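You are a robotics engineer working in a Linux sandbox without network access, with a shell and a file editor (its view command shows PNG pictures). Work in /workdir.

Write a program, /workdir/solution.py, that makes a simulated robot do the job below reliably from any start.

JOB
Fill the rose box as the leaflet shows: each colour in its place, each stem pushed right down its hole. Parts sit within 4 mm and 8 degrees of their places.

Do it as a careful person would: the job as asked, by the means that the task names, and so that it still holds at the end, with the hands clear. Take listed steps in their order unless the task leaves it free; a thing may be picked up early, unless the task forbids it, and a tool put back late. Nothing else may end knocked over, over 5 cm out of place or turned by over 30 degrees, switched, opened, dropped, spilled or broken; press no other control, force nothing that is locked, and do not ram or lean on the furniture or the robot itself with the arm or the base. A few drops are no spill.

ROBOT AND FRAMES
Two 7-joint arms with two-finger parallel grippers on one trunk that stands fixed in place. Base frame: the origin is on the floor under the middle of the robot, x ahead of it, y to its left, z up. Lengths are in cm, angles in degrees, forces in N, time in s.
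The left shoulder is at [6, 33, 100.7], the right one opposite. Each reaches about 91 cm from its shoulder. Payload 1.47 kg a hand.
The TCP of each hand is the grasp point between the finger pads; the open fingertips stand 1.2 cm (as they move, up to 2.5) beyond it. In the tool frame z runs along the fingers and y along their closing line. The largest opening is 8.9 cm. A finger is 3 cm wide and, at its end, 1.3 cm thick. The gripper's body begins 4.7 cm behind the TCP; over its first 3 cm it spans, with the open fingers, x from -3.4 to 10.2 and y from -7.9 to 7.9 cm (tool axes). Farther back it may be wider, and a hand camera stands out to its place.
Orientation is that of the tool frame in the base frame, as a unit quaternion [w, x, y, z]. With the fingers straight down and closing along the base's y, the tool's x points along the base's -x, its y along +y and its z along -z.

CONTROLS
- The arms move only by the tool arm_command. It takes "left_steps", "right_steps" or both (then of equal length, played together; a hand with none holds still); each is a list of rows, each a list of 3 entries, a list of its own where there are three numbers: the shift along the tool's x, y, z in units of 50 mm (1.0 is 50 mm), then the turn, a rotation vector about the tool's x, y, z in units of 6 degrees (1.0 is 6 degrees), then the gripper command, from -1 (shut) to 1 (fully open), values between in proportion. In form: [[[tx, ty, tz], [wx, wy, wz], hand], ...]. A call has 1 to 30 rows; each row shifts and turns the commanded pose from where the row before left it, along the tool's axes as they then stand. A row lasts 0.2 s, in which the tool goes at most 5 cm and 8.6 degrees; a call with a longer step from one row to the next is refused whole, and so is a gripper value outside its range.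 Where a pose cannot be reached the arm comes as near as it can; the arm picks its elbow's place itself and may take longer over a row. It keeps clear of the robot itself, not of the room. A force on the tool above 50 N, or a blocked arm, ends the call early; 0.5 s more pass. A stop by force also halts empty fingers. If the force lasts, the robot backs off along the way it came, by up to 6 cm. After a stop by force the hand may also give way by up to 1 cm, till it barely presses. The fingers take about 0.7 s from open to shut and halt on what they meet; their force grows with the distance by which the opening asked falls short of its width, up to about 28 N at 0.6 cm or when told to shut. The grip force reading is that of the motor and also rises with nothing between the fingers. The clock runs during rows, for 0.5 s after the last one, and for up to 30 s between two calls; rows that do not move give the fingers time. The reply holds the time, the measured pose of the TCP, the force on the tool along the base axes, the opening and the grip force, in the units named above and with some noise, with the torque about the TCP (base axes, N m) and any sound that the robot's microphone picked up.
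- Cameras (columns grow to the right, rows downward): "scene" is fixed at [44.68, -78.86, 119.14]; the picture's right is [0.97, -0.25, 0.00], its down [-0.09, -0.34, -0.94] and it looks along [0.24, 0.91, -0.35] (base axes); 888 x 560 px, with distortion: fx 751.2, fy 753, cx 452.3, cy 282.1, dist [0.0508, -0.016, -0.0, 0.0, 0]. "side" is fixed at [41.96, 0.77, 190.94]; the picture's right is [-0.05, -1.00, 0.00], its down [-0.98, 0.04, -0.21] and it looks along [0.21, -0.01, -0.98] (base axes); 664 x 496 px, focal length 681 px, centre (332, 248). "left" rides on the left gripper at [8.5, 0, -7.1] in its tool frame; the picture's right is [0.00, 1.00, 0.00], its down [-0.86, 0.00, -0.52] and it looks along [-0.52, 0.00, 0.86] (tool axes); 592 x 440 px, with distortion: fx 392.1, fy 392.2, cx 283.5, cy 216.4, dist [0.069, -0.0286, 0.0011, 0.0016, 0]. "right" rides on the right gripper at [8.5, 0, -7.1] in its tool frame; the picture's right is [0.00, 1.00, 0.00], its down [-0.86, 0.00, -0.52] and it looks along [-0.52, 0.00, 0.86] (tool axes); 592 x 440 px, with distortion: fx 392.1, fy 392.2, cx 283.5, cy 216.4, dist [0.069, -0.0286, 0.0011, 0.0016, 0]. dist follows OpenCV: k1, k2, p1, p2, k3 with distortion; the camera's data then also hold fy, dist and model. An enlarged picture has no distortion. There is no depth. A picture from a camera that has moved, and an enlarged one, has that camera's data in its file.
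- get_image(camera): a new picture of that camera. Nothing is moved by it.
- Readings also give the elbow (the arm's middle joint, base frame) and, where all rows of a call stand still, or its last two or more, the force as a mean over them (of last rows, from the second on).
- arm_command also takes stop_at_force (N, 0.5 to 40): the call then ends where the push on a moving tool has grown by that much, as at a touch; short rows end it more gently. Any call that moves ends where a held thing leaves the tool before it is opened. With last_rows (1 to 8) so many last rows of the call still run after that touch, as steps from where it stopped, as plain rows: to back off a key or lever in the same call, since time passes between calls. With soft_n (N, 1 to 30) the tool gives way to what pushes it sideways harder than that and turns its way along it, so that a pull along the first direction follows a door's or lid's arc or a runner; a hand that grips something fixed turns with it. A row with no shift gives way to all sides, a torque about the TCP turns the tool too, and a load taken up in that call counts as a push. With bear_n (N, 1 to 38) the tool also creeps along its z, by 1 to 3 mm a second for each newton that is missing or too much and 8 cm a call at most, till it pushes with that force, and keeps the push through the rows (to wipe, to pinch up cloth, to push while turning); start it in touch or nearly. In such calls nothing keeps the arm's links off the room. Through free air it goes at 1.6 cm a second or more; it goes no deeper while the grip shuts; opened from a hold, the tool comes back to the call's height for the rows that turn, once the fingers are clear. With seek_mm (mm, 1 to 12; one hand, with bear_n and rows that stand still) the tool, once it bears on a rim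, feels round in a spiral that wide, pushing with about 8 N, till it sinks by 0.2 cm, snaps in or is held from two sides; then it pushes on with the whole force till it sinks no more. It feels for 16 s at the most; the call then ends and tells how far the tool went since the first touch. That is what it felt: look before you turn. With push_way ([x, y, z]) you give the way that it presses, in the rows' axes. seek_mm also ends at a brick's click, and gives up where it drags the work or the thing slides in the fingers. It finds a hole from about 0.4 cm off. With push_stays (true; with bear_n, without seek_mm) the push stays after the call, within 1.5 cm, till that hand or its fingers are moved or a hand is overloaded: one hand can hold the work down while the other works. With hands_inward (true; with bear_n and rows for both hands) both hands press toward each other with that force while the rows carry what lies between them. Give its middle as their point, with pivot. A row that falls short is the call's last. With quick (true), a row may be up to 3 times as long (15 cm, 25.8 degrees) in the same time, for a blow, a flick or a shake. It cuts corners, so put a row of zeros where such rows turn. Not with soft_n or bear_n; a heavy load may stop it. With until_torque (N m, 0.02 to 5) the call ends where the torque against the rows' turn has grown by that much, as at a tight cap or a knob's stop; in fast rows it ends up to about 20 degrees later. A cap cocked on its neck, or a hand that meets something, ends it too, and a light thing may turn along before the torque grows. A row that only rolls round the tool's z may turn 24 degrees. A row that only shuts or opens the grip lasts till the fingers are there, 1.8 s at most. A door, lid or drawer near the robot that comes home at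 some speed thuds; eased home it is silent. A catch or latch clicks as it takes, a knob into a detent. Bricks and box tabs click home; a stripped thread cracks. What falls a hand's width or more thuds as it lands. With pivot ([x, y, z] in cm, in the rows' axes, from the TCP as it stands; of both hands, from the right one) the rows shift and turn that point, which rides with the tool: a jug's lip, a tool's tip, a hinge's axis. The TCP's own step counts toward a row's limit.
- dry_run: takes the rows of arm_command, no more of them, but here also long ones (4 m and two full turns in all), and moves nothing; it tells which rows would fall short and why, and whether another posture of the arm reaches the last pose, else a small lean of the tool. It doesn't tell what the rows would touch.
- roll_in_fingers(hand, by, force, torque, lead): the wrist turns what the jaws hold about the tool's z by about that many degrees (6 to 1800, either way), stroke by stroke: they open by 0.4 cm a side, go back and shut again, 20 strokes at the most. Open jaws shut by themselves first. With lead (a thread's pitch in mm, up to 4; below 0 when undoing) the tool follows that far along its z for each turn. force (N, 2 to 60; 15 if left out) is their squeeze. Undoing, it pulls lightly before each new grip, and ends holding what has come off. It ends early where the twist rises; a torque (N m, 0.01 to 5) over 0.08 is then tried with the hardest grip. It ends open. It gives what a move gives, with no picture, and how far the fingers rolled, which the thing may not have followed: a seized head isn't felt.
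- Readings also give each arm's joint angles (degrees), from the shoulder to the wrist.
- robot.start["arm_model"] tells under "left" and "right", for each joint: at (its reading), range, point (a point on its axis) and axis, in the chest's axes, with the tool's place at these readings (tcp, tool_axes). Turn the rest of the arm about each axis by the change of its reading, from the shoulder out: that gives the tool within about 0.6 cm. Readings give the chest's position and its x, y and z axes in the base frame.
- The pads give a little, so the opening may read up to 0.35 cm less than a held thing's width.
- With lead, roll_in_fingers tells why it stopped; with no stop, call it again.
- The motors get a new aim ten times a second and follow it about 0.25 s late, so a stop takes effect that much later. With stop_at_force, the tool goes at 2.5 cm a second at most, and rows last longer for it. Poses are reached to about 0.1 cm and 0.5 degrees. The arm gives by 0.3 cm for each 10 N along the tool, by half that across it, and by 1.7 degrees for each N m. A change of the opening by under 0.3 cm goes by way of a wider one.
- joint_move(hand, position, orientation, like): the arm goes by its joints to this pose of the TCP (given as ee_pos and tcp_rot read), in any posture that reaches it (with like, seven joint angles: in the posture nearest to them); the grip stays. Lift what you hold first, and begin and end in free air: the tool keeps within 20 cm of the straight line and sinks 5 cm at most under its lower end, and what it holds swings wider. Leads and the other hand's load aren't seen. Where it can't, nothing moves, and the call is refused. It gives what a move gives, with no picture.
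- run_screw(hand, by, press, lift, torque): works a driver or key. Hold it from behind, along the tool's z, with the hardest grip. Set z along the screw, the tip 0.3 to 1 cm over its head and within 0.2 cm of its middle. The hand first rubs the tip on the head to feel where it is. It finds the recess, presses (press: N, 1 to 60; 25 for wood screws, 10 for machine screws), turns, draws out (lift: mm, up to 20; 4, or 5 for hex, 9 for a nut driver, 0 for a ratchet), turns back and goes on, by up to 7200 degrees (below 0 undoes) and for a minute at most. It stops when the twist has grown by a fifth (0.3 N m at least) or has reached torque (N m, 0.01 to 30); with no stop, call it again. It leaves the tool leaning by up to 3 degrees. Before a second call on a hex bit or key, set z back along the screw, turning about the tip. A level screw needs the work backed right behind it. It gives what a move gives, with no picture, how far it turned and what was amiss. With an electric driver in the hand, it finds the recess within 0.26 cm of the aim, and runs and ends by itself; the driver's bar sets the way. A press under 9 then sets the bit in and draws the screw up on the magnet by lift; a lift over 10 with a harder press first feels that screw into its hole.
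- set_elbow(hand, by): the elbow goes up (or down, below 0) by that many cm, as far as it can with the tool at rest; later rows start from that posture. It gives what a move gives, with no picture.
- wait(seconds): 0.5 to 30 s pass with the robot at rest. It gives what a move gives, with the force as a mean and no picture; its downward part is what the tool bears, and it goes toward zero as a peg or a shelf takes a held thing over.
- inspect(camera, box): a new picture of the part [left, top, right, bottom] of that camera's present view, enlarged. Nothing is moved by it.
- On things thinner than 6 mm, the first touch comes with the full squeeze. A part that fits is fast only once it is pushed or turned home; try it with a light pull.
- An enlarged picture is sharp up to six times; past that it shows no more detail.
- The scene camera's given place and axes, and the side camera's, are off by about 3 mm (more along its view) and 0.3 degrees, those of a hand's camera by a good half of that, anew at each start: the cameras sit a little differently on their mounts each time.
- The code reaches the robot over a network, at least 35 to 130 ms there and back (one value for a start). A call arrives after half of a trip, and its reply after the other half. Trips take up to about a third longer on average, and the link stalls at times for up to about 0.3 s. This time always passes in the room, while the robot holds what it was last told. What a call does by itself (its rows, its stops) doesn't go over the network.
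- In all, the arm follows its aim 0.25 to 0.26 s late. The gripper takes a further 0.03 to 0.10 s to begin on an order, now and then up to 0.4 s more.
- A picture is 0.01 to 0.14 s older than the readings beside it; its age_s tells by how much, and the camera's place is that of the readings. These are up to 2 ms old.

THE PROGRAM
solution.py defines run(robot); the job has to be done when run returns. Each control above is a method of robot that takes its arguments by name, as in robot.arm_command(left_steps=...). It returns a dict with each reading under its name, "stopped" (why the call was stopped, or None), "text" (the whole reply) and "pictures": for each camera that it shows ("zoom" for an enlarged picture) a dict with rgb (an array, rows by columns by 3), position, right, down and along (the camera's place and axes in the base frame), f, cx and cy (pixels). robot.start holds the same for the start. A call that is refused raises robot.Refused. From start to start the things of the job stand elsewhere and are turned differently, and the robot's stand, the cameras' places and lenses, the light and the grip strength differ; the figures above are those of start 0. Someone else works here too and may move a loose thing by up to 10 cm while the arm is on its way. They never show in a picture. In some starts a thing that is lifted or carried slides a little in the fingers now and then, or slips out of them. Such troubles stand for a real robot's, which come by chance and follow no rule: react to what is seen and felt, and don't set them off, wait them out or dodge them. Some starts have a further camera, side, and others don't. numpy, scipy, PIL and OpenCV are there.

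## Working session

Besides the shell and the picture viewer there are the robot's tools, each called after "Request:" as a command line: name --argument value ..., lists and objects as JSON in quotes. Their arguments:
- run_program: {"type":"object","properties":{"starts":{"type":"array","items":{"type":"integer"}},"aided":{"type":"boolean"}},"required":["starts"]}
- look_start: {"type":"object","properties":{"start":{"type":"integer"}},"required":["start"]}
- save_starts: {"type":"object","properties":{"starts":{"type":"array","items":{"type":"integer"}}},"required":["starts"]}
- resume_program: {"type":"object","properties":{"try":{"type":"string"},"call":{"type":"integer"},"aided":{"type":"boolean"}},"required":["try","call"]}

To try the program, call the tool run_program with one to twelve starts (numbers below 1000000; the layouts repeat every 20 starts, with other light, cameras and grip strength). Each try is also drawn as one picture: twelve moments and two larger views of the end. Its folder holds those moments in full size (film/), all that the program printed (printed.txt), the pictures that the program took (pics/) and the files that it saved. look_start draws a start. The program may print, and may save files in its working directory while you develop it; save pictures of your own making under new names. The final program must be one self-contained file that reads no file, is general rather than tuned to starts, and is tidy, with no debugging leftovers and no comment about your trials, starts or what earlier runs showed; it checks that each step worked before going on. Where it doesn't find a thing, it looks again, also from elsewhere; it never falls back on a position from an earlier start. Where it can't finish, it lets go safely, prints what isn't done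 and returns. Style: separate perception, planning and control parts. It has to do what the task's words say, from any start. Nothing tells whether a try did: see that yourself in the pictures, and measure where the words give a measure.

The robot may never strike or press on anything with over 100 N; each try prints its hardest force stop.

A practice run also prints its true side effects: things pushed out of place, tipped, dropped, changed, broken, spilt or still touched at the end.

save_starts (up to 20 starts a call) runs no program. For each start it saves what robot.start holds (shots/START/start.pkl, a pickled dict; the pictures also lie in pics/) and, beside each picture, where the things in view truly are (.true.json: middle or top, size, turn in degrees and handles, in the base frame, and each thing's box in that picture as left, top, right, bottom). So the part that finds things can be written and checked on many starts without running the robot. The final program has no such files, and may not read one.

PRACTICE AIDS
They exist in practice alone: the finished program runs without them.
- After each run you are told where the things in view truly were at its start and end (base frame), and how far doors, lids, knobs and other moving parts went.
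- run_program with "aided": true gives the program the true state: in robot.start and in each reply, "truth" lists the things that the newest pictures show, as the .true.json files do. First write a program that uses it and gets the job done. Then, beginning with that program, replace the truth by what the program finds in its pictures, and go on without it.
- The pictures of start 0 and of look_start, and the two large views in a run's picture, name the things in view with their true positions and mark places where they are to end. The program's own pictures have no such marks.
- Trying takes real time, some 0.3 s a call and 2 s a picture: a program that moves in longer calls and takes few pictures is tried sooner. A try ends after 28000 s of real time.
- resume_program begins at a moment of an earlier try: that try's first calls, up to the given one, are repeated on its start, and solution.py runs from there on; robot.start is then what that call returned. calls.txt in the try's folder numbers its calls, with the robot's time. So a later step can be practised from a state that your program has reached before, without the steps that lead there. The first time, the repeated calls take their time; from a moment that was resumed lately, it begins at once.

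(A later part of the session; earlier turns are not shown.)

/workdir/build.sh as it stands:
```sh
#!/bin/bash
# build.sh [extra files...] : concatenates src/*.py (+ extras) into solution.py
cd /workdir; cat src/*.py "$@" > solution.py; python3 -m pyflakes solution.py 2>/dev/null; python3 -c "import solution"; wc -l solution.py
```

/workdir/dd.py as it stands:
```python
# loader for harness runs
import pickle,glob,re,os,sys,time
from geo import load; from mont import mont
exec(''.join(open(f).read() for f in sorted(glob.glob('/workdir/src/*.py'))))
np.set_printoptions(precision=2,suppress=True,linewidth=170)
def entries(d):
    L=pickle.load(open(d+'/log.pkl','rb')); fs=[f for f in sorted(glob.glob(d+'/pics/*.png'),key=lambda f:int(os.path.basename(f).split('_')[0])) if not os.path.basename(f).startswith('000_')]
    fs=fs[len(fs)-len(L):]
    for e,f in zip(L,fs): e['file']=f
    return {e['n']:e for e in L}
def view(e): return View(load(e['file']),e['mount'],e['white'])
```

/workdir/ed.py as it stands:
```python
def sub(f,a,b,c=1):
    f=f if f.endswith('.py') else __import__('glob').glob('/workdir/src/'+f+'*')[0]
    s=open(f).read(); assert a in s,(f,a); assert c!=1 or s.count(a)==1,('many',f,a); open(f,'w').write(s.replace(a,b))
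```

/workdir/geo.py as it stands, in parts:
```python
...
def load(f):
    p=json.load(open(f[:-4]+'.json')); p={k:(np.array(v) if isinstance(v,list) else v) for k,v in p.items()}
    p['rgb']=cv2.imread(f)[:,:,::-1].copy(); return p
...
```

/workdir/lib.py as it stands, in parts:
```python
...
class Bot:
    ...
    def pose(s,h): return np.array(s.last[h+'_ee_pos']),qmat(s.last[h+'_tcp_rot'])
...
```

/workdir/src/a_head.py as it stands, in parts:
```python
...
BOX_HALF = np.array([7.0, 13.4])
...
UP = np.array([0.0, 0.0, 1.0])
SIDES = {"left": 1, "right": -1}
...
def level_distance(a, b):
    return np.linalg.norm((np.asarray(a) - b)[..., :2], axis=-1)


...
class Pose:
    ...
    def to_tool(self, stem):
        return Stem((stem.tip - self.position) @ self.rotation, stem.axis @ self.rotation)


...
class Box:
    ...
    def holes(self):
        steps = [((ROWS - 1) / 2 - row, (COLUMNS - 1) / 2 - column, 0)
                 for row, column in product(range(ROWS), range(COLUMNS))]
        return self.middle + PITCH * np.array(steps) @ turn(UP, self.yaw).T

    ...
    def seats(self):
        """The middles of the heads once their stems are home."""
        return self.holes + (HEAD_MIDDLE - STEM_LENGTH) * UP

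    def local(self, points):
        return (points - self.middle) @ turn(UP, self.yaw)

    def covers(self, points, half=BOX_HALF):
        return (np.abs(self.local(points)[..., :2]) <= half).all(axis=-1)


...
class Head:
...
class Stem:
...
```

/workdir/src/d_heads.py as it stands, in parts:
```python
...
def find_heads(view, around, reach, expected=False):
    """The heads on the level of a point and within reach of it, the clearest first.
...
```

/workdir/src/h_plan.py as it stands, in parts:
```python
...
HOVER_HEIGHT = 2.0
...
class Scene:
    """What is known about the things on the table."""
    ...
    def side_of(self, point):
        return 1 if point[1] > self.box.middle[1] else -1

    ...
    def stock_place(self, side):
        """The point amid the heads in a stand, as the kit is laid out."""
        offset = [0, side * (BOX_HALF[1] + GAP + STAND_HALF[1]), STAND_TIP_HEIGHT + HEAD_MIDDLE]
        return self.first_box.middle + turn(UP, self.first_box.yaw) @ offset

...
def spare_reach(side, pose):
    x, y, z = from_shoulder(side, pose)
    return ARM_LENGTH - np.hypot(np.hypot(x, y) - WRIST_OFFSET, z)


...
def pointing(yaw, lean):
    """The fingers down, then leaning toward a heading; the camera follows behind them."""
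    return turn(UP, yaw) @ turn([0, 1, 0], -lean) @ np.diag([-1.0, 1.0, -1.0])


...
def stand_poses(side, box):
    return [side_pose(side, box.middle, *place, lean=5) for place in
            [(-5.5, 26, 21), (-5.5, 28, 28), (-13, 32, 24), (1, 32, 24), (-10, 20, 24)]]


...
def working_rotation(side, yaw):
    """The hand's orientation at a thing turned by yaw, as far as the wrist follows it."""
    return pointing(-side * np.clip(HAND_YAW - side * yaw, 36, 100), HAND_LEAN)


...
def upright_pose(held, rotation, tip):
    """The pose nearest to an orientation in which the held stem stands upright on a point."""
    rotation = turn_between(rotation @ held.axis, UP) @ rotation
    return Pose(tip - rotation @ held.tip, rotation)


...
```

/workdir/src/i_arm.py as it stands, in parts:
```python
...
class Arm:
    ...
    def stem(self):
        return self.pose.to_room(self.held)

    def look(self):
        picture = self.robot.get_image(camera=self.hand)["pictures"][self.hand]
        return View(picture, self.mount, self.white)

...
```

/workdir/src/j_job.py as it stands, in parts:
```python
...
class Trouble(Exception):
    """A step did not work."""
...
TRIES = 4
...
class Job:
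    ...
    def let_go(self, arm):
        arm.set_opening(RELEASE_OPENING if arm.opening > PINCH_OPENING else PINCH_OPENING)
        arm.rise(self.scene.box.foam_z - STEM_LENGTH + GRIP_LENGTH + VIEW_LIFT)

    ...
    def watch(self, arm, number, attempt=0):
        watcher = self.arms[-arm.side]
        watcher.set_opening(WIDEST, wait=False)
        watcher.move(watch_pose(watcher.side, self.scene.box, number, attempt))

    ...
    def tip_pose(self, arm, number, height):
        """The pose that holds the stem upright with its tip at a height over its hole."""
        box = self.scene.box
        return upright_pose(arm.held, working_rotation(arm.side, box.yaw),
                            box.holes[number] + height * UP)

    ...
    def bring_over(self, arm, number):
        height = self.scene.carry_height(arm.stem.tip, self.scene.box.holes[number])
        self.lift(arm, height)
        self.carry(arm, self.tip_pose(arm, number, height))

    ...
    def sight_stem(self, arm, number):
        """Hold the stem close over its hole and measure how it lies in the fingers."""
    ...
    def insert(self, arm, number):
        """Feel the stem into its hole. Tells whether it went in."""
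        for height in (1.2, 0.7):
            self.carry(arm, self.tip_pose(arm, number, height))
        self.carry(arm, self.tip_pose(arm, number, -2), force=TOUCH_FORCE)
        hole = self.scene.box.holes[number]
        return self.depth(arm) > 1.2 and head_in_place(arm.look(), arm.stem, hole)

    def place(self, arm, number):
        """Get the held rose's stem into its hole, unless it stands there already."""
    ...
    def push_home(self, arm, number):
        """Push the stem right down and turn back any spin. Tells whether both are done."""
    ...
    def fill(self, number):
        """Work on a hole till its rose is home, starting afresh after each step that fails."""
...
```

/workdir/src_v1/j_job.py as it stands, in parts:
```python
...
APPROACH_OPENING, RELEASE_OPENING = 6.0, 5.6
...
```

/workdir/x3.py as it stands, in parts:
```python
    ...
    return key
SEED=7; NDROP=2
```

```bash
cd /workdir && cat > rec2.sh <<'E'
#!/bin/bash
for d in runs/$1_*; do echo == $d; grep -E "^   T |> fill|> pick |<! (pick|bring|insert|sight|hand|push)|DROPPED|measure_stem|< pick_fallen|< hand_over|< insert|> put_down|< fill|FORCE" $d/log.txt | awk '/   T /{k=$0; sub(/.*   T [0-9]+ /,"",k); if(k==p) next; p=k} {print}' | awk '/DROPPED/{c=1} /> fill/{c=0} c' | sed 's/~ measure_stem \[View#\([0-9]*\)\] ->/ms \1/; s/ op .* FORCE/ FORCE/' | cut -c1-130 | head -${2:-60}; done
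E
chmod +x rec2.sh; ./rec2.sh 032 42
```

```text
== runs/032_start16
DROPPED
<! bring_over Trouble('the rose slipped out of the fingers')
   T 44 [('p', [58.0, 15.6, 79.3], -30.0, 180)]
< pick_fallen left
< hand_over right
   ms 76 Stem[68.71  2.34 82.36][-1.9 -2.2]z1.00
< insert True
> pick [pink[68.72  2.26 83.38] 1]
96 l arm_c 153.7 [68.89, 2.13, 85.09] F [-0.7, 0.6, 1.1] FORCE
< fill True
DROPPED
<! bring_over Trouble('the rose slipped out of the fingers')
   T 121 [('r', [66.0, 14.3, 76.6], -152.0, 83)]
<! bring_closer Trouble("the fallen rose is out of the fingers' reach")
> pick [red[ 59.81 -28.31  82.58] 0]
   ms 156 Stem[69.13  8.69 82.85][-0.1  0.1]z1.00
< insert True
163 r arm_c 247.5 [69.03, 8.53, 85.04] F [0.0, 0.1, 0.9] FORCE
< fill True
DROPPED
<! bring_over Trouble('the rose slipped out of the fingers')
   T 188 [('w', [64.8, -16.6, 79.3], -50.0, 8), ('r', [66.0, 14.3, 76.6], -152.0, 83)]
> pick [white[ 64.6  -16.67  81.68] 2]
   T 220 [('w', [68.2, -4.7, 87.9], -92.0, 9), ('r', [66.0, 14.3, 76.6], -152.0, 83)]
   T 221 [('w', [68.2, -4.6, 87.8], -92.0, 9), ('r', [66.0, 14.3, 76.6], -152.0, 83)]
   ms 220 Stem[67.87 -5.33 83.27][3.4 7.7]z0.99
   T 224 [('r', [66.0, 14.3, 76.6], -152.0, 83)]
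   ms 224 Stem[68.76 -4.07 82.93][0.3 0.4]z1.00
< insert True
231 r arm_c 344.4 [68.8, -3.87, 84.98] F [-0.1, -0.7, 0.6] FORCE
< fill True
== runs/032_start2
DROPPED
<! bring_over Trouble('the rose slipped out of the fingers')
   T 43 [('p', [54.1, 14.8, 1.8], -104.0, 83)]
> pick [pink[70.12 27.77 82.51] 1]
   ms 188 Stem[69.66  3.22 82.9 ][1.1 1.4]z1.00
< insert True
195 l arm_c 252.9 [69.76, 3.24, 84.99] F [1.1, -0.5, 1.3] FORCE
< fill True
DROPPED
<! bring_over Trouble('the rose slipped out of the fingers')
   T 220 [('p', [54.1, 14.8, 1.8], -104.0, 83), ('r', [65.7, 15.3, 76.6], 120.0, 83)]
<! bring_closer Trouble("the fallen rose is out of the fingers' reach")
> pick [red[ 63.25 -27.64  82.51] 0]
   ms 255 Stem[69.28  9.39 82.61][ 0.4 -0.7]z1.00
< insert True
262 r arm_c 338.8 [69.74, 9.83, 85.0] F [-0.7, -0.5, 1.7] FORCE
< fill True
DROPPED
<! bring_over Trouble('the rose slipped out of the fingers')
   T 287 [('p', [54.1, 14.8, 1.8], -104.0, 83), ('w', [74.3, -15.5, 79.3], -139.0, 180), ('r', [65.7, 15.3, 76.6], 120.0, 83)]
302 r arm_c 400.6 [73.35, -14.71, 84.61] F [-0.7, 0.4, 0.0] FORCE
<! pick_fallen Trouble('the fallen rose could not be gripped')
<! pick_fallen Trouble('the fallen rose could not be gripped')
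< pick_fallen right
< hand_over left
   T 373 [('p', [54.1, 14.8, 1.8], -104.0, 83), ('r', [65.7, 15.3, 76.6], 120.0, 83)]
   ms 373 Stem[69.87 -2.76 82.29][ 0.6 -1.2]z1.00
< insert True
> pick [white[69.85 -3.   83.31] 2]
393 r arm_c 536.1 [69.88, -2.94, 85.06] F [1.3, 1.5, 1.3] FORCE
< fill True
== runs/032_start7
DROPPED
<! bring_over Trouble('the rose slipped out of the fingers')
   T 43 [('p', [65.0, 16.3, 79.1], -126.0, 17)]
> pick [pink[65.17 17.23 81.72] 1]
   T 67 [('p', [71.2, 2.7, 87.9], -66.0, 17)]
   T 68 [('p', [71.2, 2.6, 87.9], -66.0, 17)]
   ms 67 Stem[72.1   1.49 83.29][-11.  12.]z0.96
   T 71 [('p', [71.0, 3.1, 87.8], -66.0, 5)]
   ms 71 Stem[71.25  2.64 83.1 ][-2.6  4.2]z1.00
76 l arm_c 103.0 [71.56, 2.55, 89.81] F [-0.3, 0.2, -0.1] FORCE
< insert False
   ms 80 Stem[71.25  2.52 82.9 ][-2.2  2.8]z1.00
85 l arm_c 110.1 [71.57, 2.5, 89.8] F [-0.1, -0.3, 0.4] FORCE
< insert False
   ms 89 Stem[71.25  2.65 82.87][-1.6  2.3]z1.00
94 l arm_c 116.8 [71.55, 2.58, 89.81] F [0.6, 0.6, 0.6] FORCE
< insert False
   ms 98 Stem[71.26  2.77 82.85][-1.8  1.7]z1.00
103 l arm_c 123.9 [71.57, 2.58, 89.81] F [-0.7, 0.3, 0.6] FORCE
< insert False
> put_down [left]
109 l arm_c 138.5 [65.21, 16.7, 83.52] F [0.4, 0.4, 0.0] FORCE
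   T 116 [('p', [66.3, 15.5, 76.6], -80.0, 83)]
<! bring_closer Trouble("the fallen rose is out of the fingers' reach")
> pick [pink[70.26 27.35 82.62] 1]
   ms 139 Stem[70.88  3.13 82.87][-0.2 -0.2]z1.00
< insert True
146 l arm_c 186.3 [71.23, 3.1, 85.23] F [-0.2, 0.3, 1.6] FORCE
< fill True
DROPPED
<! bring_over Trouble('the rose slipped out of the fingers')
   T 171 [('p', [66.4, 15.2, 76.6], -78.0, 83), ('r', [83.7, 13.3, 75.8], -109.0, 83)]
<! bring_closer Trouble("the fallen rose is out of the fingers' reach")
> pick [red[ 65.92 -28.28  82.62] 0]
   ms 206 Stem[70.22  9.37 83.31][ 1.4 -2.1]z1.00
< insert True
213 r arm_c 268.4 [70.47, 9.6, 85.12] F [1.2, -0.9, 1.4] FORCE
< fill True
DROPPED
<! bring_over Trouble('the rose slipped out of the fingers')
   T 238 [('p', [66.4, 15.2, 76.6], -78.0, 83), ('w', [67.1, -15.2, 76.6], -100.0, 83), ('r', [83.7, 13.3, 75.8], -109.0, 83)]
<! bring_closer Trouble("the fallen rose is out of the fingers' reach")
== runs/032_start9
DROPPED
<! bring_over Trouble('the rose slipped out of the fingers')
   T 43 [('p', [72.6, 16.5, 79.1], -134.0, 19)]
> pick [pink[71.71 17.46 81.84] 1]
   T 67 [('p', [74.9, 3.1, 87.8], -61.0, 18)]
   T 68 [('p', [74.9, 3.1, 87.9], -61.0, 18)]
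   ms 67 Stem[76.53  3.46 82.54][-16.5  -4.4]z0.95
   T 71 [('p', [74.6, 3.1, 88.0], -60.0, 12)]
   ms 71 Stem[75.43  3.24 84.04][-10.9  -2.9]z0.98
   T 75 [('p', [75.0, 3.2, 86.7], -60.0, 12)]
   ms 75 Stem[75.96  3.44 82.29][-13.3  -4.5]z0.97
80 l arm_c 107.9 [74.74, 3.51, 90.06] F [0.0, -0.3, 0.9] FORCE
< insert False
   T 85 [('p', [74.9, 3.6, 86.8], -61.0, 11)]
   ms 85 Stem[75.8   3.83 82.45][-11.7  -4.3]z0.98
90 l arm_c 115.7 [74.65, 3.56, 90.02] F [-0.6, 0.8, 0.8] FORCE
< insert False
   T 94 [('p', [75.1, 3.6, 87.4], -61.0, 11)]
   ms 94 Stem[75.87  3.72 83.11][-10.1  -3.1]z0.98
99 l arm_c 122.7 [74.69, 3.37, 90.01] F [-1.4, 1.3, 0.7] FORCE
< insert False
   T 103 [('p', [74.8, 3.5, 87.2], -61.0, 10)]
   ms 103 Stem[77.9   5.2  80.84][-29.2 -17.7]z0.80
> put_down [left]
   T 121 [('p', [23.9, 30.0, 1.8], -42.0, 83)]
> pick [pink[76.41 27.14 82.74] 1]
   ms 258 Stem[74.04  3.16 83.22][-2.3 -2. ]z1.00
   ms 261 Stem[74.03  3.16 83.34][-2.  -1.8]z1.00
< insert True
268 l arm_c 336.6 [74.25, 2.81, 85.2] F [0.9, 0.9, -0.2] FORCE
< fill True
DROPPED
<! bring_over Trouble('the rose slipped out of the fingers')
   T 293 [('p', [23.9, 30.0, 1.8], -42.0, 83), ('r', [73.0, 15.9, 79.3], -136.0, 9)]
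< pick_fallen left
   T 316 [('p', [23.9, 30.0, 1.8], -42.0, 83)]
   ms 316 Stem[74.    9.3  83.03][ 3.3 -2.4]z1.00
   ms 319 Stem[74.03  9.28 83.26][ 3.2 -2.2]z1.00
< insert True
> pick [red[74.34  9.35 83.54] 0]
339 l arm_c 438.4 [74.52, 9.31, 85.25] F [0.3, 0.2, 0.5] FORCE
> pick [red[74.37  9.37 83.54] 0]
```

```bash
cd /workdir && for s in 7 9; do awk '/DROPPED/{c++} c==1' runs/032_start$s/log.txt | awk '/> pick /{p=1} p' | grep -v -E "^   T|> |carry_height" | cut -c1-210 | head -42; echo; done; python3 - <<'E'
import pickle
st=pickle.load(open('/workdir/shots/0/start.pkl','rb'))
for j in st['arm_model']['left']['joints'] if 'joints' in st['arm_model']['left'] else st['arm_model']['left'].items(): print(j)
E
```

```text
58 l arm_c 82.9 [65.26, 17.22, 92.45] F [0.3, -0.1, 0.3] op 6.0 0.0 j 79.0 
59 r arm_c 85.0 [54.46, -7.34, 94.34] F [-0.4, -0.6, -0.1] op 8.89 0.0 j 126.8 
61 l arm_c 86.4 [65.24, 16.66, 87.87] F [0.1, -0.3, -0.1] op 6.0 0.1 j 87.4 
62 l arm_c 88.7 [65.21, 16.73, 83.91] F [-0.4, 0.0, 0.1] op 6.0 0.0 j 86.5 
63 l arm_c 89.7 [65.24, 16.71, 83.38] F [0.7, -0.1, -0.3] op 6.0 0.1 j 86.4 
64 l arm_c 91.3 [65.26, 16.72, 83.42] F [-0.6, -0.6, -0.5] op 4.43 27.8 j 86.4 
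< pick left
65 l arm_c 93.3 [65.21, 16.72, 92.24] F [0.8, 0.0, 0.2] op 4.43 27.8 j 87.6 
66 l arm_c 96.4 [70.96, 3.07, 92.22] F [-0.3, 0.4, -0.3] op 4.43 28.0 j 160.4 
70 l arm_c 98.6 [71.34, 2.89, 92.06] F [0.4, -0.1, -0.3] op 4.43 27.9 j 162.2 
< sight_stem True
74 l arm_c 100.6 [71.43, 2.75, 91.21] F [0.3, -0.5, 0.4] op 4.43 28.1 j 162.8 
75 l arm_c 101.5 [71.49, 2.67, 90.6] F [0.2, -0.4, -0.5] op 4.43 27.6 j 162.9 
76 l arm_c 103.0 [71.56, 2.55, 89.81] F [-0.3, 0.2, -0.1] op 4.43 28.0 j 162.9 FORCE
< insert False
77 r arm_c 104.0 [53.57, -7.3, 95.36] F [0.1, -1.0, -0.4] op 8.89 0.1 j 127.4 
78 l arm_c 105.1 [71.41, 2.54, 91.82] F [0.1, 0.1, -0.1] op 4.43 27.6 j 162.5 
79 l arm_c 105.9 [71.42, 2.54, 91.83] F [0.1, -0.4, 0.8] op 4.43 27.8 j 162.5 
< sight_stem True
83 l arm_c 107.7 [71.52, 2.6, 90.99] F [-0.6, -0.1, -0.2] op 4.43 28.1 j 162.7 
84 l arm_c 108.7 [71.57, 2.52, 90.6] F [-0.1, -0.1, 0.9] op 4.43 28.2 j 162.7 
85 l arm_c 110.1 [71.57, 2.5, 89.8] F [-0.1, -0.3, 0.4] op 4.43 28.0 j 162.8 FORCE
< insert False
86 r arm_c 111.0 [52.55, -7.33, 96.35] F [0.3, 0.1, -0.3] op 8.89 0.2 j 127.8 
87 l arm_c 112.2 [71.54, 2.49, 91.78] F [0.2, -0.3, -0.4] op 4.43 27.9 j 162.6 
88 l arm_c 112.9 [71.54, 2.57, 91.74] F [0.7, -0.2, -0.5] op 4.43 28.0 j 162.1 
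< sight_stem True
92 l arm_c 114.6 [71.56, 2.56, 90.96] F [-0.4, 0.5, 0.0] op 4.43 27.7 j 162.3 
93 l arm_c 115.6 [71.54, 2.61, 90.47] F [0.4, -0.3, -0.3] op 4.43 28.2 j 162.3 
94 l arm_c 116.8 [71.55, 2.58, 89.81] F [0.6, 0.6, 0.6] op 4.43 27.6 j 162.3 FORCE
< insert False
95 r arm_c 117.8 [51.64, -7.35, 97.37] F [-0.5, -0.7, 0.3] op 8.89 0.0 j 128.4 
96 l arm_c 118.9 [71.52, 2.6, 91.72] F [0.4, 0.1, 0.1] op 4.43 28.1 j 162.1 
97 l arm_c 119.9 [71.46, 2.63, 91.8] F [-0.5, 0.5, -0.2] op 4.43 27.9 j 162.1 
< sight_stem True
101 l arm_c 121.4 [71.46, 2.65, 91.02] F [0.3, -0.3, -0.6] op 4.43 27.5 j 162.1 
102 l arm_c 122.4 [71.55, 2.62, 90.62] F [-0.1, 0.6, -0.1] op 4.43 27.9 j 162.2 
103 l arm_c 123.9 [71.57, 2.58, 89.81] F [-0.7, 0.3, 0.6] op 4.43 27.4 j 162.1 FORCE
< insert False
104 l arm_c 125.2 [71.44, 2.63, 93.01] F [0.4, 1.3, -0.4] op 4.43 28.2 j 161.9 
105 r arm_c 126.3 [51.65, -7.36, 100.12] F [0.5, -0.6, 1.1] op 8.89 0.1 j 131.2 
106 r joint 128.5 [50.0, -29.92, 102.97] F [-1.3, -0.4, 0.2] op 8.89 0.1 j [-18.3, -15.7, 15.4, 125.3, 18.0, 61.2, 122.4] 

58 l arm_c 84.8 [71.81, 17.36, 92.53] F [0.3, -0.2, 0.3] op 5.99 0.1 j 72.8 
59 r arm_c 87.7 [57.17, -7.18, 94.59] F [0.3, 0.3, -0.2] op 8.86 0.0 j 129.8 
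61 l arm_c 89.0 [71.98, 17.13, 88.11] F [-0.5, 0.6, 0.4] op 5.99 0.1 j 72.2 
62 l arm_c 91.5 [71.84, 17.26, 83.98] F [-0.6, 0.1, -0.2] op 5.99 0.1 j 71.3 
63 l arm_c 92.5 [71.93, 17.34, 83.61] F [-0.7, 0.6, 0.8] op 5.99 0.1 j 71.2 
64 l arm_c 94.2 [71.94, 17.37, 83.66] F [0.1, -0.8, -0.4] op 4.45 27.3 j 71.1 
< pick left
65 l arm_c 96.2 [71.82, 17.11, 92.25] F [-0.2, 0.0, -0.8] op 4.45 28.1 j 72.6 
66 l arm_c 98.7 [73.91, 2.95, 92.39] F [0.4, 0.7, -0.6] op 4.45 27.4 j 151.3 
70 l arm_c 100.9 [74.12, 3.06, 92.6] F [0.5, -0.1, 0.2] op 4.45 28.1 j 151.3 
74 l arm_c 103.4 [74.46, 3.18, 91.36] F [-0.1, 0.8, -0.3] op 4.45 27.6 j 150.8 
< sight_stem True
78 l arm_c 105.4 [74.38, 3.25, 91.38] F [0.9, -0.5, -0.2] op 4.45 28.7 j 150.8 
79 l arm_c 106.4 [74.53, 3.41, 90.87] F [0.7, 0.3, -1.0] op 4.45 28.2 j 150.6 
80 l arm_c 107.9 [74.74, 3.51, 90.06] F [0.0, -0.3, 0.9] op 4.45 27.7 j 150.4 FORCE
< insert False
81 r arm_c 108.8 [56.13, -7.32, 95.55] F [-0.1, -1.2, 0.6] op 8.86 0.1 j 129.5 
82 l arm_c 109.8 [74.55, 3.56, 90.96] F [-0.1, -0.7, -0.2] op 4.45 28.0 j 150.4 
83 l arm_c 110.6 [74.56, 3.56, 91.0] F [-0.7, 0.0, -0.4] op 4.45 28.2 j 150.5 
84 l arm_c 111.7 [74.48, 3.57, 91.44] F [-0.6, 0.7, -0.2] op 4.45 27.6 j 150.5 
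< sight_stem True
88 l arm_c 113.5 [74.62, 3.54, 90.97] F [0.0, 0.1, 0.8] op 4.45 27.8 j 150.0 
89 l arm_c 114.4 [74.6, 3.52, 90.53] F [-0.6, -0.2, 1.1] op 4.45 27.7 j 150.0 
90 l arm_c 115.7 [74.65, 3.56, 90.02] F [-0.6, 0.8, 0.8] op 4.45 28.2 j 149.8 FORCE
< insert False
91 r arm_c 116.7 [55.02, -7.23, 96.61] F [0.2, -0.4, -0.4] op 8.86 0.0 j 129.8 
92 l arm_c 117.8 [74.59, 3.47, 91.98] F [-0.1, 0.1, -0.8] op 4.45 27.6 j 150.3 
93 l arm_c 118.7 [74.59, 3.51, 92.08] F [-1.2, -0.7, -0.2] op 4.45 28.1 j 150.4 
< sight_stem True
97 l arm_c 120.3 [74.53, 3.34, 91.21] F [-0.6, -0.3, 0.4] op 4.45 27.9 j 150.2 
98 l arm_c 121.2 [74.54, 3.33, 90.73] F [0.2, 0.3, 0.1] op 4.45 27.6 j 150.1 
99 l arm_c 122.7 [74.69, 3.37, 90.01] F [-1.4, 1.3, 0.7] op 4.45 28.0 j 150.0 FORCE
< insert False
100 r arm_c 123.6 [54.05, -7.35, 97.51] F [0.2, -0.3, -0.7] op 8.86 0.2 j 129.7 
101 l arm_c 124.8 [74.61, 3.4, 91.89] F [-0.2, 0.4, -0.4] op 4.45 27.8 j 150.2 
102 l arm_c 125.6 [74.41, 3.43, 91.88] F [-0.2, -0.4, 0.1] op 4.45 28.0 j 150.5 
106 l arm_c 127.5 [74.34, 3.48, 91.82] F [0.9, -0.4, -0.6] op 4.45 28.1 j 150.4 
< sight_stem False
107 l arm_c 128.7 [74.1, 3.47, 93.37] F [0.7, -0.4, 0.3] op 4.45 27.9 j 150.8 
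108 r arm_c 130.6 [53.84, -7.18, 100.14] F [-1.1, -0.5, -0.3] op 8.86 0.0 j 132.5 
109 r joint 132.1 [50.03, -30.0, 102.98] F [0.2, 1.0, -0.1] op 8.86 0.2 j [-17.6, -15.8, 14.7, 125.6, 17.8, 60.8, 122.4] 
110 REFUSED joint_move it found no way there; nothing moved

('at', [-34.79, -15.0, -8.25, 124.29, -2.25, 70.58, 137.99])
('range', [[-175.0, 175.0], [-116.0, 118.0], [-175.0, 175.0], [-3.0, 181.0], [-175.0, 175.0], [-95.0, 178.0], [-175.0, 175.0]])
('point', [[6.0, 33.0, 0.0], [6.0, 33.0, 0.0], [-0.23, 28.67, 28.3], [3.46, 32.16, 29.65], [29.17, 55.72, 25.56], [29.17, 55.72, 25.56], [34.82, 60.81, 15.86]])
('axis', [[0.0, 0.0, -1.0], [-0.5706, 0.8213, 0.0], [0.2125, 0.1477, -0.9659], [-0.6784, 0.7337, -0.0371], [-0.7008, -0.6312, 0.3325], [-0.6693, 0.743, -0.0001], [0.0, 0.0001, 1.0]])
('slides', [False, False, False, False, False, False, False])
('tcp', [34.82, 60.81, 0.88])
('tool_axes', [[-1.0, -0.0001, 0.0], [-0.0001, 1.0, -0.0001], [0.0, -0.0001, -1.0]])
```

```bash
cd /workdir && cat > t38.py <<'E'
from dd import *
for d,ns in(('runs/032_start7',(67,71,80,89,98)),('runs/032_start9',(67,71,75,85,94,103))):
    L={e['n']:e for e in pickle.load(open(d+'/log.pkl','rb'))}
    print(d,[round(spare_reach(1,Pose(*L[n]['pose'])),2) for n in ns])
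lo=[]
for d in sorted(glob.glob('runs/0[23]*')):
    if os.path.exists(d+'/log.pkl'):
        L=pickle.load(open(d+'/log.pkl','rb'))
        lo+=[(round(spare_reach(SIDES[e['hand']],Pose(*e['pose'])),2),d[5:],e['n']) for e in L]
print(sorted(lo)[:12])
for bx,yaw in((67,0),(69.5,0),(70.5,-4),(70.5,4)):
    box=Box(np.array([bx,0,81.]),yaw)
    for n in(1,0,5,4):
        row=[]
        for lean in(15,10,5,0,-5,-10):
            R=pointing(-47,lean); held=Pose(np.zeros(3),R).to_tool(Stem(-9.2*UP,UP))
            row.append([round(spare_reach(1,upright_pose(held,working_rotation(1,yaw),box.holes[n]+h*UP)),1) for h in(2,.7)])
        print(bx,yaw,n,row)
E
python3 t38.py | sed 's/np.float64//g'
```

```text
runs/032_start7 [(5.15), (0.03), (0.0), (0.03), (0.21)]
runs/032_start9 [(2.19), (0.03), (0.03), (0.07), (0.06), (0.03)]
[((-0.02), '020_start6', 69), ((-0.02), '023_start6', 316), ((-0.02), '023_start6', 421), ((-0.02), '031_start21', 393), ((-0.01), '020_start6', 71), ((-0.01), '023_start9', 930), ((-0.01), '031_start21', 109), ((0.0), '020_start9', 409), ((0.0), '024_start11', 564), ((0.0), '032_start7', 80), ((0.01), '020_start6', 73), ((0.01), '020_start9', 333)]
67 0 1 [[(5.8), (6.1)], [(3.8), (4.1)], [(1.8), (2.1)], [(-0.3), (-0.0)], [(-2.4), (-2.1)], [(-4.5), (-4.2)]]
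67 0 0 [[(7.9), (8.2)], [(6.0), (6.3)], [(4.0), (4.4)], [(2.0), (2.4)], [(0.0), (0.4)], [(-2.0), (-1.7)]]
67 0 5 [[(11.5), (11.8)], [(9.4), (9.8)], [(7.3), (7.7)], [(5.2), (5.6)], [(3.1), (3.4)], [(1.0), (1.3)]]
67 0 4 [[(13.8), (14.2)], [(11.9), (12.2)], [(9.8), (10.2)], [(7.8), (8.2)], [(5.8), (6.1)], [(3.7), (4.1)]]
69.5 0 1 [[(3.6), (3.8)], [(1.6), (1.9)], [(-0.5), (-0.2)], [(-2.5), (-2.2)], [(-4.6), (-4.3)], [(-6.7), (-6.4)]]
69.5 0 0 [[(5.6), (5.9)], [(3.7), (4.0)], [(1.8), (2.1)], [(-0.2), (0.1)], [(-2.2), (-1.9)], [(-4.2), (-3.9)]]
69.5 0 5 [[(9.3), (9.6)], [(7.3), (7.6)], [(5.2), (5.5)], [(3.1), (3.4)], [(1.0), (1.3)], [(-1.1), (-0.8)]]
69.5 0 4 [[(11.5), (11.9)], [(9.6), (9.9)], [(7.6), (7.9)], [(5.6), (5.9)], [(3.5), (3.9)], [(1.5), (1.8)]]
70.5 -4 1 [[(2.2), (2.4)], [(0.3), (0.5)], [(-1.7), (-1.4)], [(-3.7), (-3.4)], [(-5.7), (-5.4)], [(-7.7), (-7.4)]]
70.5 -4 0 [[(3.8), (4.0)], [(1.9), (2.2)], [(0.1), (0.4)], [(-1.8), (-1.5)], [(-3.7), (-3.4)], [(-5.7), (-5.4)]]
70.5 -4 5 [[(8.1), (8.4)], [(6.1), (6.4)], [(4.1), (4.4)], [(2.1), (2.4)], [(0.1), (0.4)], [(-2.0), (-1.7)]]
70.5 -4 4 [[(9.8), (10.1)], [(8.0), (8.3)], [(6.1), (6.4)], [(4.1), (4.5)], [(2.2), (2.5)], [(0.2), (0.6)]]
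70.5 4 1 [[(3.1), (3.4)], [(1.1), (1.4)], [(-1.0), (-0.7)], [(-3.1), (-2.8)], [(-5.3), (-5.0)], [(-7.4), (-7.1)]]
70.5 4 0 [[(5.6), (5.9)], [(3.6), (3.9)], [(1.6), (1.9)], [(-0.5), (-0.2)], [(-2.5), (-2.2)], [(-4.6), (-4.3)]]
70.5 4 5 [[(8.6), (8.9)], [(6.6), (6.9)], [(4.4), (4.8)], [(2.3), (2.6)], [(0.1), (0.5)], [(-2.0), (-1.7)]]
70.5 4 4 [[(11.3), (11.7)], [(9.3), (9.7)], [(7.3), (7.6)], [(5.2), (5.5)], [(3.1), (3.4)], [(1.0), (1.3)]]
```

```bash
cd /workdir && python3 - <<'E'
from ed import sub
sub('j_','''    def depth(self, arm):''','''    def reach_left(self, arm, number):
        return spare_reach(arm.side, self.tip_pose(arm, number, HOVER_HEIGHT))

    def depth(self, arm):''')
sub('j_','''            arm.held = arm.pose.to_tool(stem)
            shift = np.linalg.norm(stem.tip - guess.tip)
''','''            arm.held = arm.pose.to_tool(stem)
            if self.reach_left(arm, number) < 0:
                return False
            shift = np.linalg.norm(stem.tip - guess.tip)
''')
sub('j_','''        """Get the held rose's stem into its hole, unless it stands there already."""
        if level_distance(arm.stem.tip, self.scene.box.holes[number]) < 1:
            return
        for attempt in range(TRIES):
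            if attempt:
                self.watch(arm, number, attempt)
            self.bring_over(arm, number)
            if self.sight_stem(arm, number) and self.insert(arm, number):
                return
        raise Trouble("the stem did not find its hole")
''','''        """Get the held rose's stem into a hole, unless it stands there already. Gives the hole.

        A rose that sits too askew in the fingers to reach that hole goes into a nearer one.
        """
        if level_distance(arm.stem.tip, self.scene.box.holes[number]) < 1:
            return number
        for attempt in range(TRIES):
            if self.reach_left(arm, number) < 0:
                number = max({number, *self.scene.empty_holes},
                             key=lambda hole: self.reach_left(arm, hole))
            if attempt:
                self.watch(arm, number, attempt)
            self.bring_over(arm, number)
            if self.sight_stem(arm, number) and self.insert(arm, number):
                return number
        raise Trouble("the stem did not find its hole")

    def leave(self, arm, number, colour):
        """Let go of a rose whose stem is in a hole, to grip it anew."""
        self.let_go(arm)
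        self.scene.stock.append(Head(self.scene.box.seats[number], colour))
''')
sub('j_','''            self.place(arm, number)
            self.let_go(arm)
            self.scene.stock.append(Head(self.scene.box.seats[number], colour))
''','''            self.leave(arm, self.place(arm, number), colour)
''')
sub('j_','''                self.place(arm, number)
                done = self.push_home(arm, number)
''','''                hole = self.place(arm, number)
                if hole != number:
                    self.leave(arm, hole, colour)
                    continue
                done = self.push_home(arm, number)
''')
sub('h_','''    def lacks(self, colour):''','''    @property
    def empty_holes(self):
        return [number for number in self.open_holes if number not in self.covered
                and all(level_distance(head, self.box.holes[number]) > 1 for head in self.heads)]

    def lacks(self, colour):''')
E
cat > x10.py <<'E'

# picks with the hand deliberately too upright or leaning back, so the rose sits askew
_D={'todo':{1:-2,0:-9,2:-2}}
_pick=Job.pick
def _pick2(self,head,number):
    global grip_pose
    if number not in _D['todo']: return _pick(self,head,number)
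    lean=_D['todo'].pop(number); gp=grip_pose
    grip_pose=lambda side,middle,scene: Pose(gp(side,middle,scene).position,pointing(-side*47,lean))
    arm=_pick(self,head,number); grip_pose=gp
    arm.held=Pose(np.zeros(3),pointing(0,15)).to_tool(Stem(-9.2*UP,UP))
    self.marks.clear(); self.marks[number,arm.side]=arm.look(),arm.stem
    return arm
Job.pick=_pick2
def _all(self):
    for number in (1,0,2):
        if not self.fill(number): break
        self.scene.open_holes.remove(number)
Job.fill_all=_all
E
./build.sh dev.py x10.py; awk 'length>100' src/*.py
```

```text
1710 solution.py
```

Request:
run_program --starts '[9,11]' --aided true

```text
start 9: the program ran to its end; ended at 233 s after 214 calls; force stops 0; side effects: none; picture: runs/033_start9/film.png
truly, at the start (base frame, cm): rose box middle [70.5, 0.1, 78.3], turned -94.0 degrees; red rose middle [64.8, -27.1, 79.7], turned -94.0 degrees; pink rose middle [67.8, 20.3, 79.7], turned -94.0 degrees; white rose middle [75.8, 19.8, 79.7], turned -94.0 degrees; pink rose middle [73.2, -20.2, 79.7], turned -94.0 degrees; pink rose middle [76.3, 27.2, 79.7], turned -94.0 degrees; white rose middle [65.2, -19.6, 79.7], turned -94.0 degrees; pink rose middle [72.7, -27.6, 79.7], turned -94.0 degrees; red rose middle [68.3, 27.8, 79.7], turned -94.0 degrees; flower stand middle [72.0, 23.8, 77.5], turned -94.0 degrees
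truly, at the end (base frame, cm): rose box middle [70.5, 0.1, 78.3], turned -94.0 degrees; red rose middle [64.8, -27.1, 79.7], turned -94.0 degrees; pink rose middle [73.9, 3.0, 80.5], turned -98.0 degrees; white rose middle [75.8, 19.7, 79.7], turned -94.0 degrees; pink rose middle [73.2, -20.2, 79.7], turned -94.0 degrees; pink rose middle [76.3, 27.2, 79.7], turned -94.0 degrees; white rose middle [73.5, -3.3, 80.5], turned -93.0 degrees; pink rose middle [72.7, -27.6, 79.7], turned -94.0 degrees; red rose middle [74.3, 9.5, 80.5], turned -95.0 degrees; flower stand middle [69.0, -23.7, 77.5], turned -94.0 degrees; flower stand middle [72.1, 23.8, 77.5], turned -94.0 degrees
Hole 1: the stem did not find its hole.
Not done: holes 4, 5, 6, 7, 8

start 11: the program ran to its end; ended at 444 s after 366 calls; force stops 0; side effects: none; picture: runs/033_start11/film.png
truly, at the start (base frame, cm): rose box middle [69.6, 0.2, 78.3], turned -86.0 degrees; red rose middle [67.7, -27.6, 79.7], turned -86.0 degrees; pink rose middle [64.1, 19.8, 79.7], turned -86.0 degrees; white rose middle [72.1, 20.4, 79.7], turned -86.0 degrees; pink rose middle [75.1, -19.5, 79.7], turned -86.0 degrees; pink rose middle [71.5, 27.9, 79.7], turned -86.0 degrees; white rose middle [67.1, -20.1, 79.7], turned -86.0 degrees; pink rose middle [75.6, -27.0, 79.7], turned -86.0 degrees; red rose middle [63.5, 27.3, 79.7], turned -86.0 degrees
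truly, at the end (base frame, cm): rose box middle [69.6, 0.2, 78.3], turned -86.0 degrees; red rose middle [67.7, -27.6, 79.7], turned -86.0 degrees; pink rose middle [72.6, 3.6, 80.5], turned -87.0 degrees; white rose middle [72.1, 20.4, 79.7], turned -86.0 degrees; pink rose middle [75.1, -19.5, 79.7], turned -86.0 degrees; pink rose middle [71.5, 27.9, 79.7], turned -86.0 degrees; white rose middle [67.1, -20.1, 79.7], turned -86.0 degrees; pink rose middle [75.6, -27.0, 79.7], turned -86.0 degrees; red rose middle [72.1, 10.0, 80.5], turned -90.0 degrees; flower stand middle [67.8, 23.9, 77.5], turned -86.0 degrees; flower stand middle [71.4, -23.5, 77.5], turned -86.0 degrees
Hole 1: the stem did not find its hole.
Hole 3: the white rose could not be gripped.
Hole 3: the white rose could not be gripped.
Hole 3: the white rose could not be gripped.
Hole 3: the white rose could not be gripped.
Hole 3: the white rose could not be gripped.
Hole 3: the white rose could not be gripped.
Hole 3: the white rose could not be gripped.
Hole 3: the white rose could not be gripped.
Not done: holes 3, 4, 5, 6, 7, 8
```

```bash
cd /workdir && for s in 9 11; do echo == $s; grep -E "> fill|> pick |<! |measure_stem|< insert|> put_down|< fill|FORCE|> bring_over|   T " runs/033_start$s/log.txt | sed 's/~ measure_stem \[View#\([0-9]*\)\] ->/ms \1/; s/ op .* FORCE/ FORCE/' | cut -c1-110 | head -52; done
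```

```text
== 9
> fill [1]
> pick [pink[67.91 20.01 82.75] 1]
> bring_over [left 1]
   T 34 [('p', [74.7, 2.4, 87.7], -99.0, 17)]
   T 35 [('p', [74.7, 2.4, 87.7], -99.0, 17)]
   ms 34 Stem[75.5   1.26 83.21][-9.6 13.4]z0.96
> bring_over [left 4]
   ms 39 Stem[68.05  9.71 83.13][-0.6 -0.9]z1.00
< insert True
> pick [pink[67.98  9.75 83.55] 1]
> bring_over [left 1]
   ms 57 Stem[74.    3.04 83.05][ 0.1 -2.1]z1.00
< insert True
64 l arm_c 71.9 [73.85, 3.14, 85.21] F [0.0, -0.1, 1.4] FORCE
< fill True
> fill [0]
> pick [red[68.47 27.72 82.75] 0]
> bring_over [left 0]
   T 80 [('r', [75.5, 8.1, 87.7], -100.0, 24)]
   T 81 [('r', [75.5, 8.1, 87.7], -100.0, 24)]
   ms 80 None
> bring_over [left 0]
   T 86 [('r', [75.5, 8.0, 87.7], -100.0, 24)]
   T 87 [('r', [75.5, 8.0, 87.7], -100.0, 24)]
   ms 86 None
> bring_over [left 0]
   T 92 [('r', [75.4, 7.9, 87.7], -100.0, 24)]
   T 93 [('r', [75.4, 8.0, 87.7], -100.0, 24)]
   ms 92 None
> bring_over [left 0]
   T 98 [('r', [75.4, 8.1, 87.8], -100.0, 24)]
   T 99 [('r', [75.4, 8.1, 87.8], -100.0, 24)]
   ms 98 None
> put_down [left]
107 l arm_c 113.5 [68.67, 27.54, 84.51] F [0.2, -0.1, -0.1] FORCE
> pick [red[68.59 27.75 82.75] 0]
> bring_over [left 0]
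   ms 138 Stem[74.24  9.24 83.09][ 0.1 -0.1]z1.00
< insert True
145 l arm_c 160.5 [74.44, 9.42, 85.14] F [-1.1, -1.0, 0.6] FORCE
> pick [red[74.34  9.35 83.55] 0]
158 l arm_c 174.5 [74.48, 9.34, 85.38] F [-0.3, 0.8, 2.1] FORCE
< fill True
> fill [2]
> pick [white[ 65.39 -19.61  82.75] 2]
> bring_over [right 2]
   T 175 [('w', [74.5, -2.5, 87.6], -96.0, 17)]
   T 176 [('w', [74.5, -2.5, 87.6], -96.0, 17)]
   ms 175 Stem[75.41 -1.49 83.18][-10.1 -13.7]z0.95
> bring_over [right 7]
   ms 180 Stem[66.94 -9.27 83.03][ 0.2 -0.9]z1.00
< insert True
== 11
> fill [1]
> pick [pink[64.13 19.52 82.6 ] 1]
> bring_over [left 1]
   T 35 [('p', [73.5, 2.8, 87.6], -83.0, 17)]
   T 36 [('p', [73.5, 2.8, 87.6], -83.0, 17)]
   ms 35 Stem[74.32  1.79 83.11][-10.7  12.4]z0.96
> bring_over [left 4]
   ms 40 Stem[65.71  9.61 82.94][-1.7 -1.4]z1.00
< insert True
> pick [pink[65.62  9.47 83.4 ] 1]
> bring_over [left 1]
   ms 58 Stem[72.53  3.5  82.93][-0.6 -0.4]z1.00
< insert True
65 l arm_c 69.2 [72.69, 3.55, 85.1] F [-0.2, -0.5, 0.8] FORCE
< fill True
> fill [0]
> pick [red[63.67 27.26 82.6 ] 0]
> bring_over [left 0]
   T 82 [('r', [73.4, 8.7, 87.7], -84.0, 24)]
   T 83 [('r', [73.4, 8.7, 87.7], -84.0, 24)]
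   ms 82 None
> bring_over [left 0]
   T 88 [('r', [73.4, 8.7, 87.8], -83.0, 24)]
   T 89 [('r', [73.4, 8.7, 87.8], -83.0, 24)]
   ms 88 None
> bring_over [left 0]
   T 94 [('r', [73.3, 8.8, 87.9], -83.0, 24)]
   T 95 [('r', [73.3, 8.8, 87.9], -83.0, 24)]
   ms 94 None
> bring_over [left 0]
   T 100 [('r', [73.3, 8.8, 87.8], -83.0, 24)]
   T 101 [('r', [73.3, 8.8, 87.8], -83.0, 24)]
   ms 100 None
> put_down [left]
109 l arm_c 111.9 [63.69, 27.14, 84.33] F [-0.7, 0.3, 0.3] FORCE
> pick [red[63.9  27.21 82.6 ] 0]
> bring_over [left 0]
   ms 146 Stem[72.08  9.95 82.84][-0.6 -1. ]z1.00
< insert True
153 l arm_c 167.4 [72.24, 9.98, 85.15] F [0.0, 0.3, 2.3] FORCE
< fill True
> fill [2]
> pick [white[85.23 -9.17 81.7 ] 2]
<! pick Trouble('the white rose could not be gripped')
> pick [white[85.21 -9.04 81.7 ] 2]
<! pick Trouble('the white rose could not be gripped')
> pick [white[85.24 -9.05 81.7 ] 2]
<! pick Trouble('the white rose could not be gripped')
> pick [white[85.3  -9.06 81.7 ] 2]
<! pick Trouble('the white rose could not be gripped')
> pick [white[85.22 -9.08 81.7 ] 2]
<! pick Trouble('the white rose could not be gripped')
```

```bash
cd /workdir && cat > t39.py <<'E'
from dd import *
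seen=set()
for d in sorted(glob.glob('runs/02[5-9]*')+glob.glob('runs/03*')):
    if not os.path.exists(d+'/log.pkl') or not glob.glob(d+'/pics/*.png'): continue
    lay=int(d.split('start')[1])%20
    if lay in seen: continue
    E=entries(d); first=[e for e in E.values() if e['box']]
    if not first: continue
    seen.add(lay); box=Box(*first[0]['box']); sc=Scene(box,box); out=[]; k=0
    for e in first:
        side=SIDES[e['hand']]
        if e['zoom'] or not any(np.linalg.norm(p.position-e['pose'][0])<1 for p in stand_poses(side,box)): continue
        k+=1
        if k>9: break
        for h in find_heads(view(e),sc.stock_place(side),24):
            r=level_distance(h.middle,sc.stock_place(side))
            if r>11 and not box.covers(h.middle,BOX_HALF+1.5): out.append((round(r,1),h.colour[0],*np.round(box.local(h.middle)[:2]).astype(int).tolist()))
    print(d[5:],k,sorted(out)[:5])
E
python3 t39.py | sed 's/np.float64//g'
```

```text
026_start36 2 [((22.2), 'w', 22, -25), ((29.5), 'w', 23, -5), ((29.9), 'w', 20, 2)]
026_start43 2 [((20.6), 'w', 20, -18), ((29.1), 'w', 21, 4), ((31.2), 'w', 25, -6), ((31.4), 'w', 21, 0)]
030_start6 6 []
031_start14 2 [((22.4), 'w', 22, 26), ((22.5), 'w', 21, 16), ((28.2), 'w', 17, 1), ((28.8), 'w', 24, 7), ((29.6), 'w', 24, -7)]
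031_start17 10 [((21.6), 'w', 18, 11), ((23.4), 'w', 20, 11), ((23.5), 'w', 23, 27), ((23.6), 'w', 23, 27), ((23.7), 'w', 20, 10)]
031_start2 10 [((24.9), 'w', 23, 13), ((24.9), 'w', 23, 13), ((24.9), 'w', 24, -16), ((25.1), 'w', 23, 13), ((25.3), 'w', 23, 13)]
031_start21 10 [((17.6), 'w', 16, -16), ((19.6), 'w', 18, -16), ((20.0), 'w', 20, -25), ((20.0), 'w', 20, -24), ((23.1), 'w', 22, -17)]
031_start5 4 [((19.5), 'w', 18, -17), ((22.0), 'w', 22, -27), ((25.9), 'w', 24, -14), ((25.9), 'w', 24, -14), ((27.4), 'w', 21, -7)]
031_start9 4 [((19.3), 'w', 19, 20), ((19.8), 'w', 20, 20), ((24.7), 'w', 15, -4), ((24.7), 'w', 15, -4), ((25.1), 'w', 22, 12)]
032_start7 10 [((11.4), 'p', 8, 16), ((11.8), 'p', 10, 17), ((11.9), 'p', 10, 18), ((29.8), 'w', 22, 4), ((33.1), 'w', 26, -3)]
033_start11 10 [((19.9), 'w', 15, -10), ((19.9), 'w', 15, -10), ((20.0), 'w', 15, -10), ((20.0), 'w', 15, -10), ((23.0), 'w', 17, 9)]
```

```bash
cd /workdir && python3 - <<'E'
from ed import sub
sub('j_','''        scene = self.scene

        def beside_box(head):
            return (scene.side_of(head.middle) == arm.side
                    and not scene.box.covers(head.middle, BOX_HALF + 1.5))

        scene.stock = [head for head in scene.stock if not beside_box(head)]
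        for head in filter(beside_box, find_heads(view, scene.stock_place(arm.side), 14.5)):
''','''        scene = self.scene
        place = scene.stock_place(arm.side)

        def beside_box(head):
            return (level_distance(head.middle, place) < STOCK_RADIUS
                    and not scene.box.covers(head.middle, BOX_HALF + 1.5))

        scene.stock = [head for head in scene.stock if not beside_box(head)]
        for head in filter(beside_box, find_heads(view, place, STOCK_RADIUS)):
''')
sub('h_','''APPROACH_OPENING, RELEASE''','''STOCK_RADIUS = 15.0             # allows for a moved stand, but leaves out the leaflet's roses
APPROACH_OPENING, RELEASE''')
E
sed -i 's/^SEED=7; NDROP=2/SEED=11; NDROP=2/' x3.py; ./build.sh dev.py x3.py; awk 'length>100' src/*.py; sed -n '/def count_stand/,/def count_all/p' src/j_job.py
```

```text
1721 solution.py
    def count_stand(self, arm, view):
        """Note anew the roses that stand beside the box on an arm's side."""
        scene = self.scene
        place = scene.stock_place(arm.side)

        def beside_box(head):
            return (level_distance(head.middle, place) < STOCK_RADIUS
                    and not scene.box.covers(head.middle, BOX_HALF + 1.5))

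        scene.stock = [head for head in scene.stock if not beside_box(head)]
        for head in filter(beside_box, find_heads(view, place, STOCK_RADIUS)):
            leans = bool(scene.stands) and scene.off_the_stands(head.middle)
            scene.stock.append(Head(head.middle - leans * LEANING_SAG * UP, head.colour))

    def count_all(self):
```

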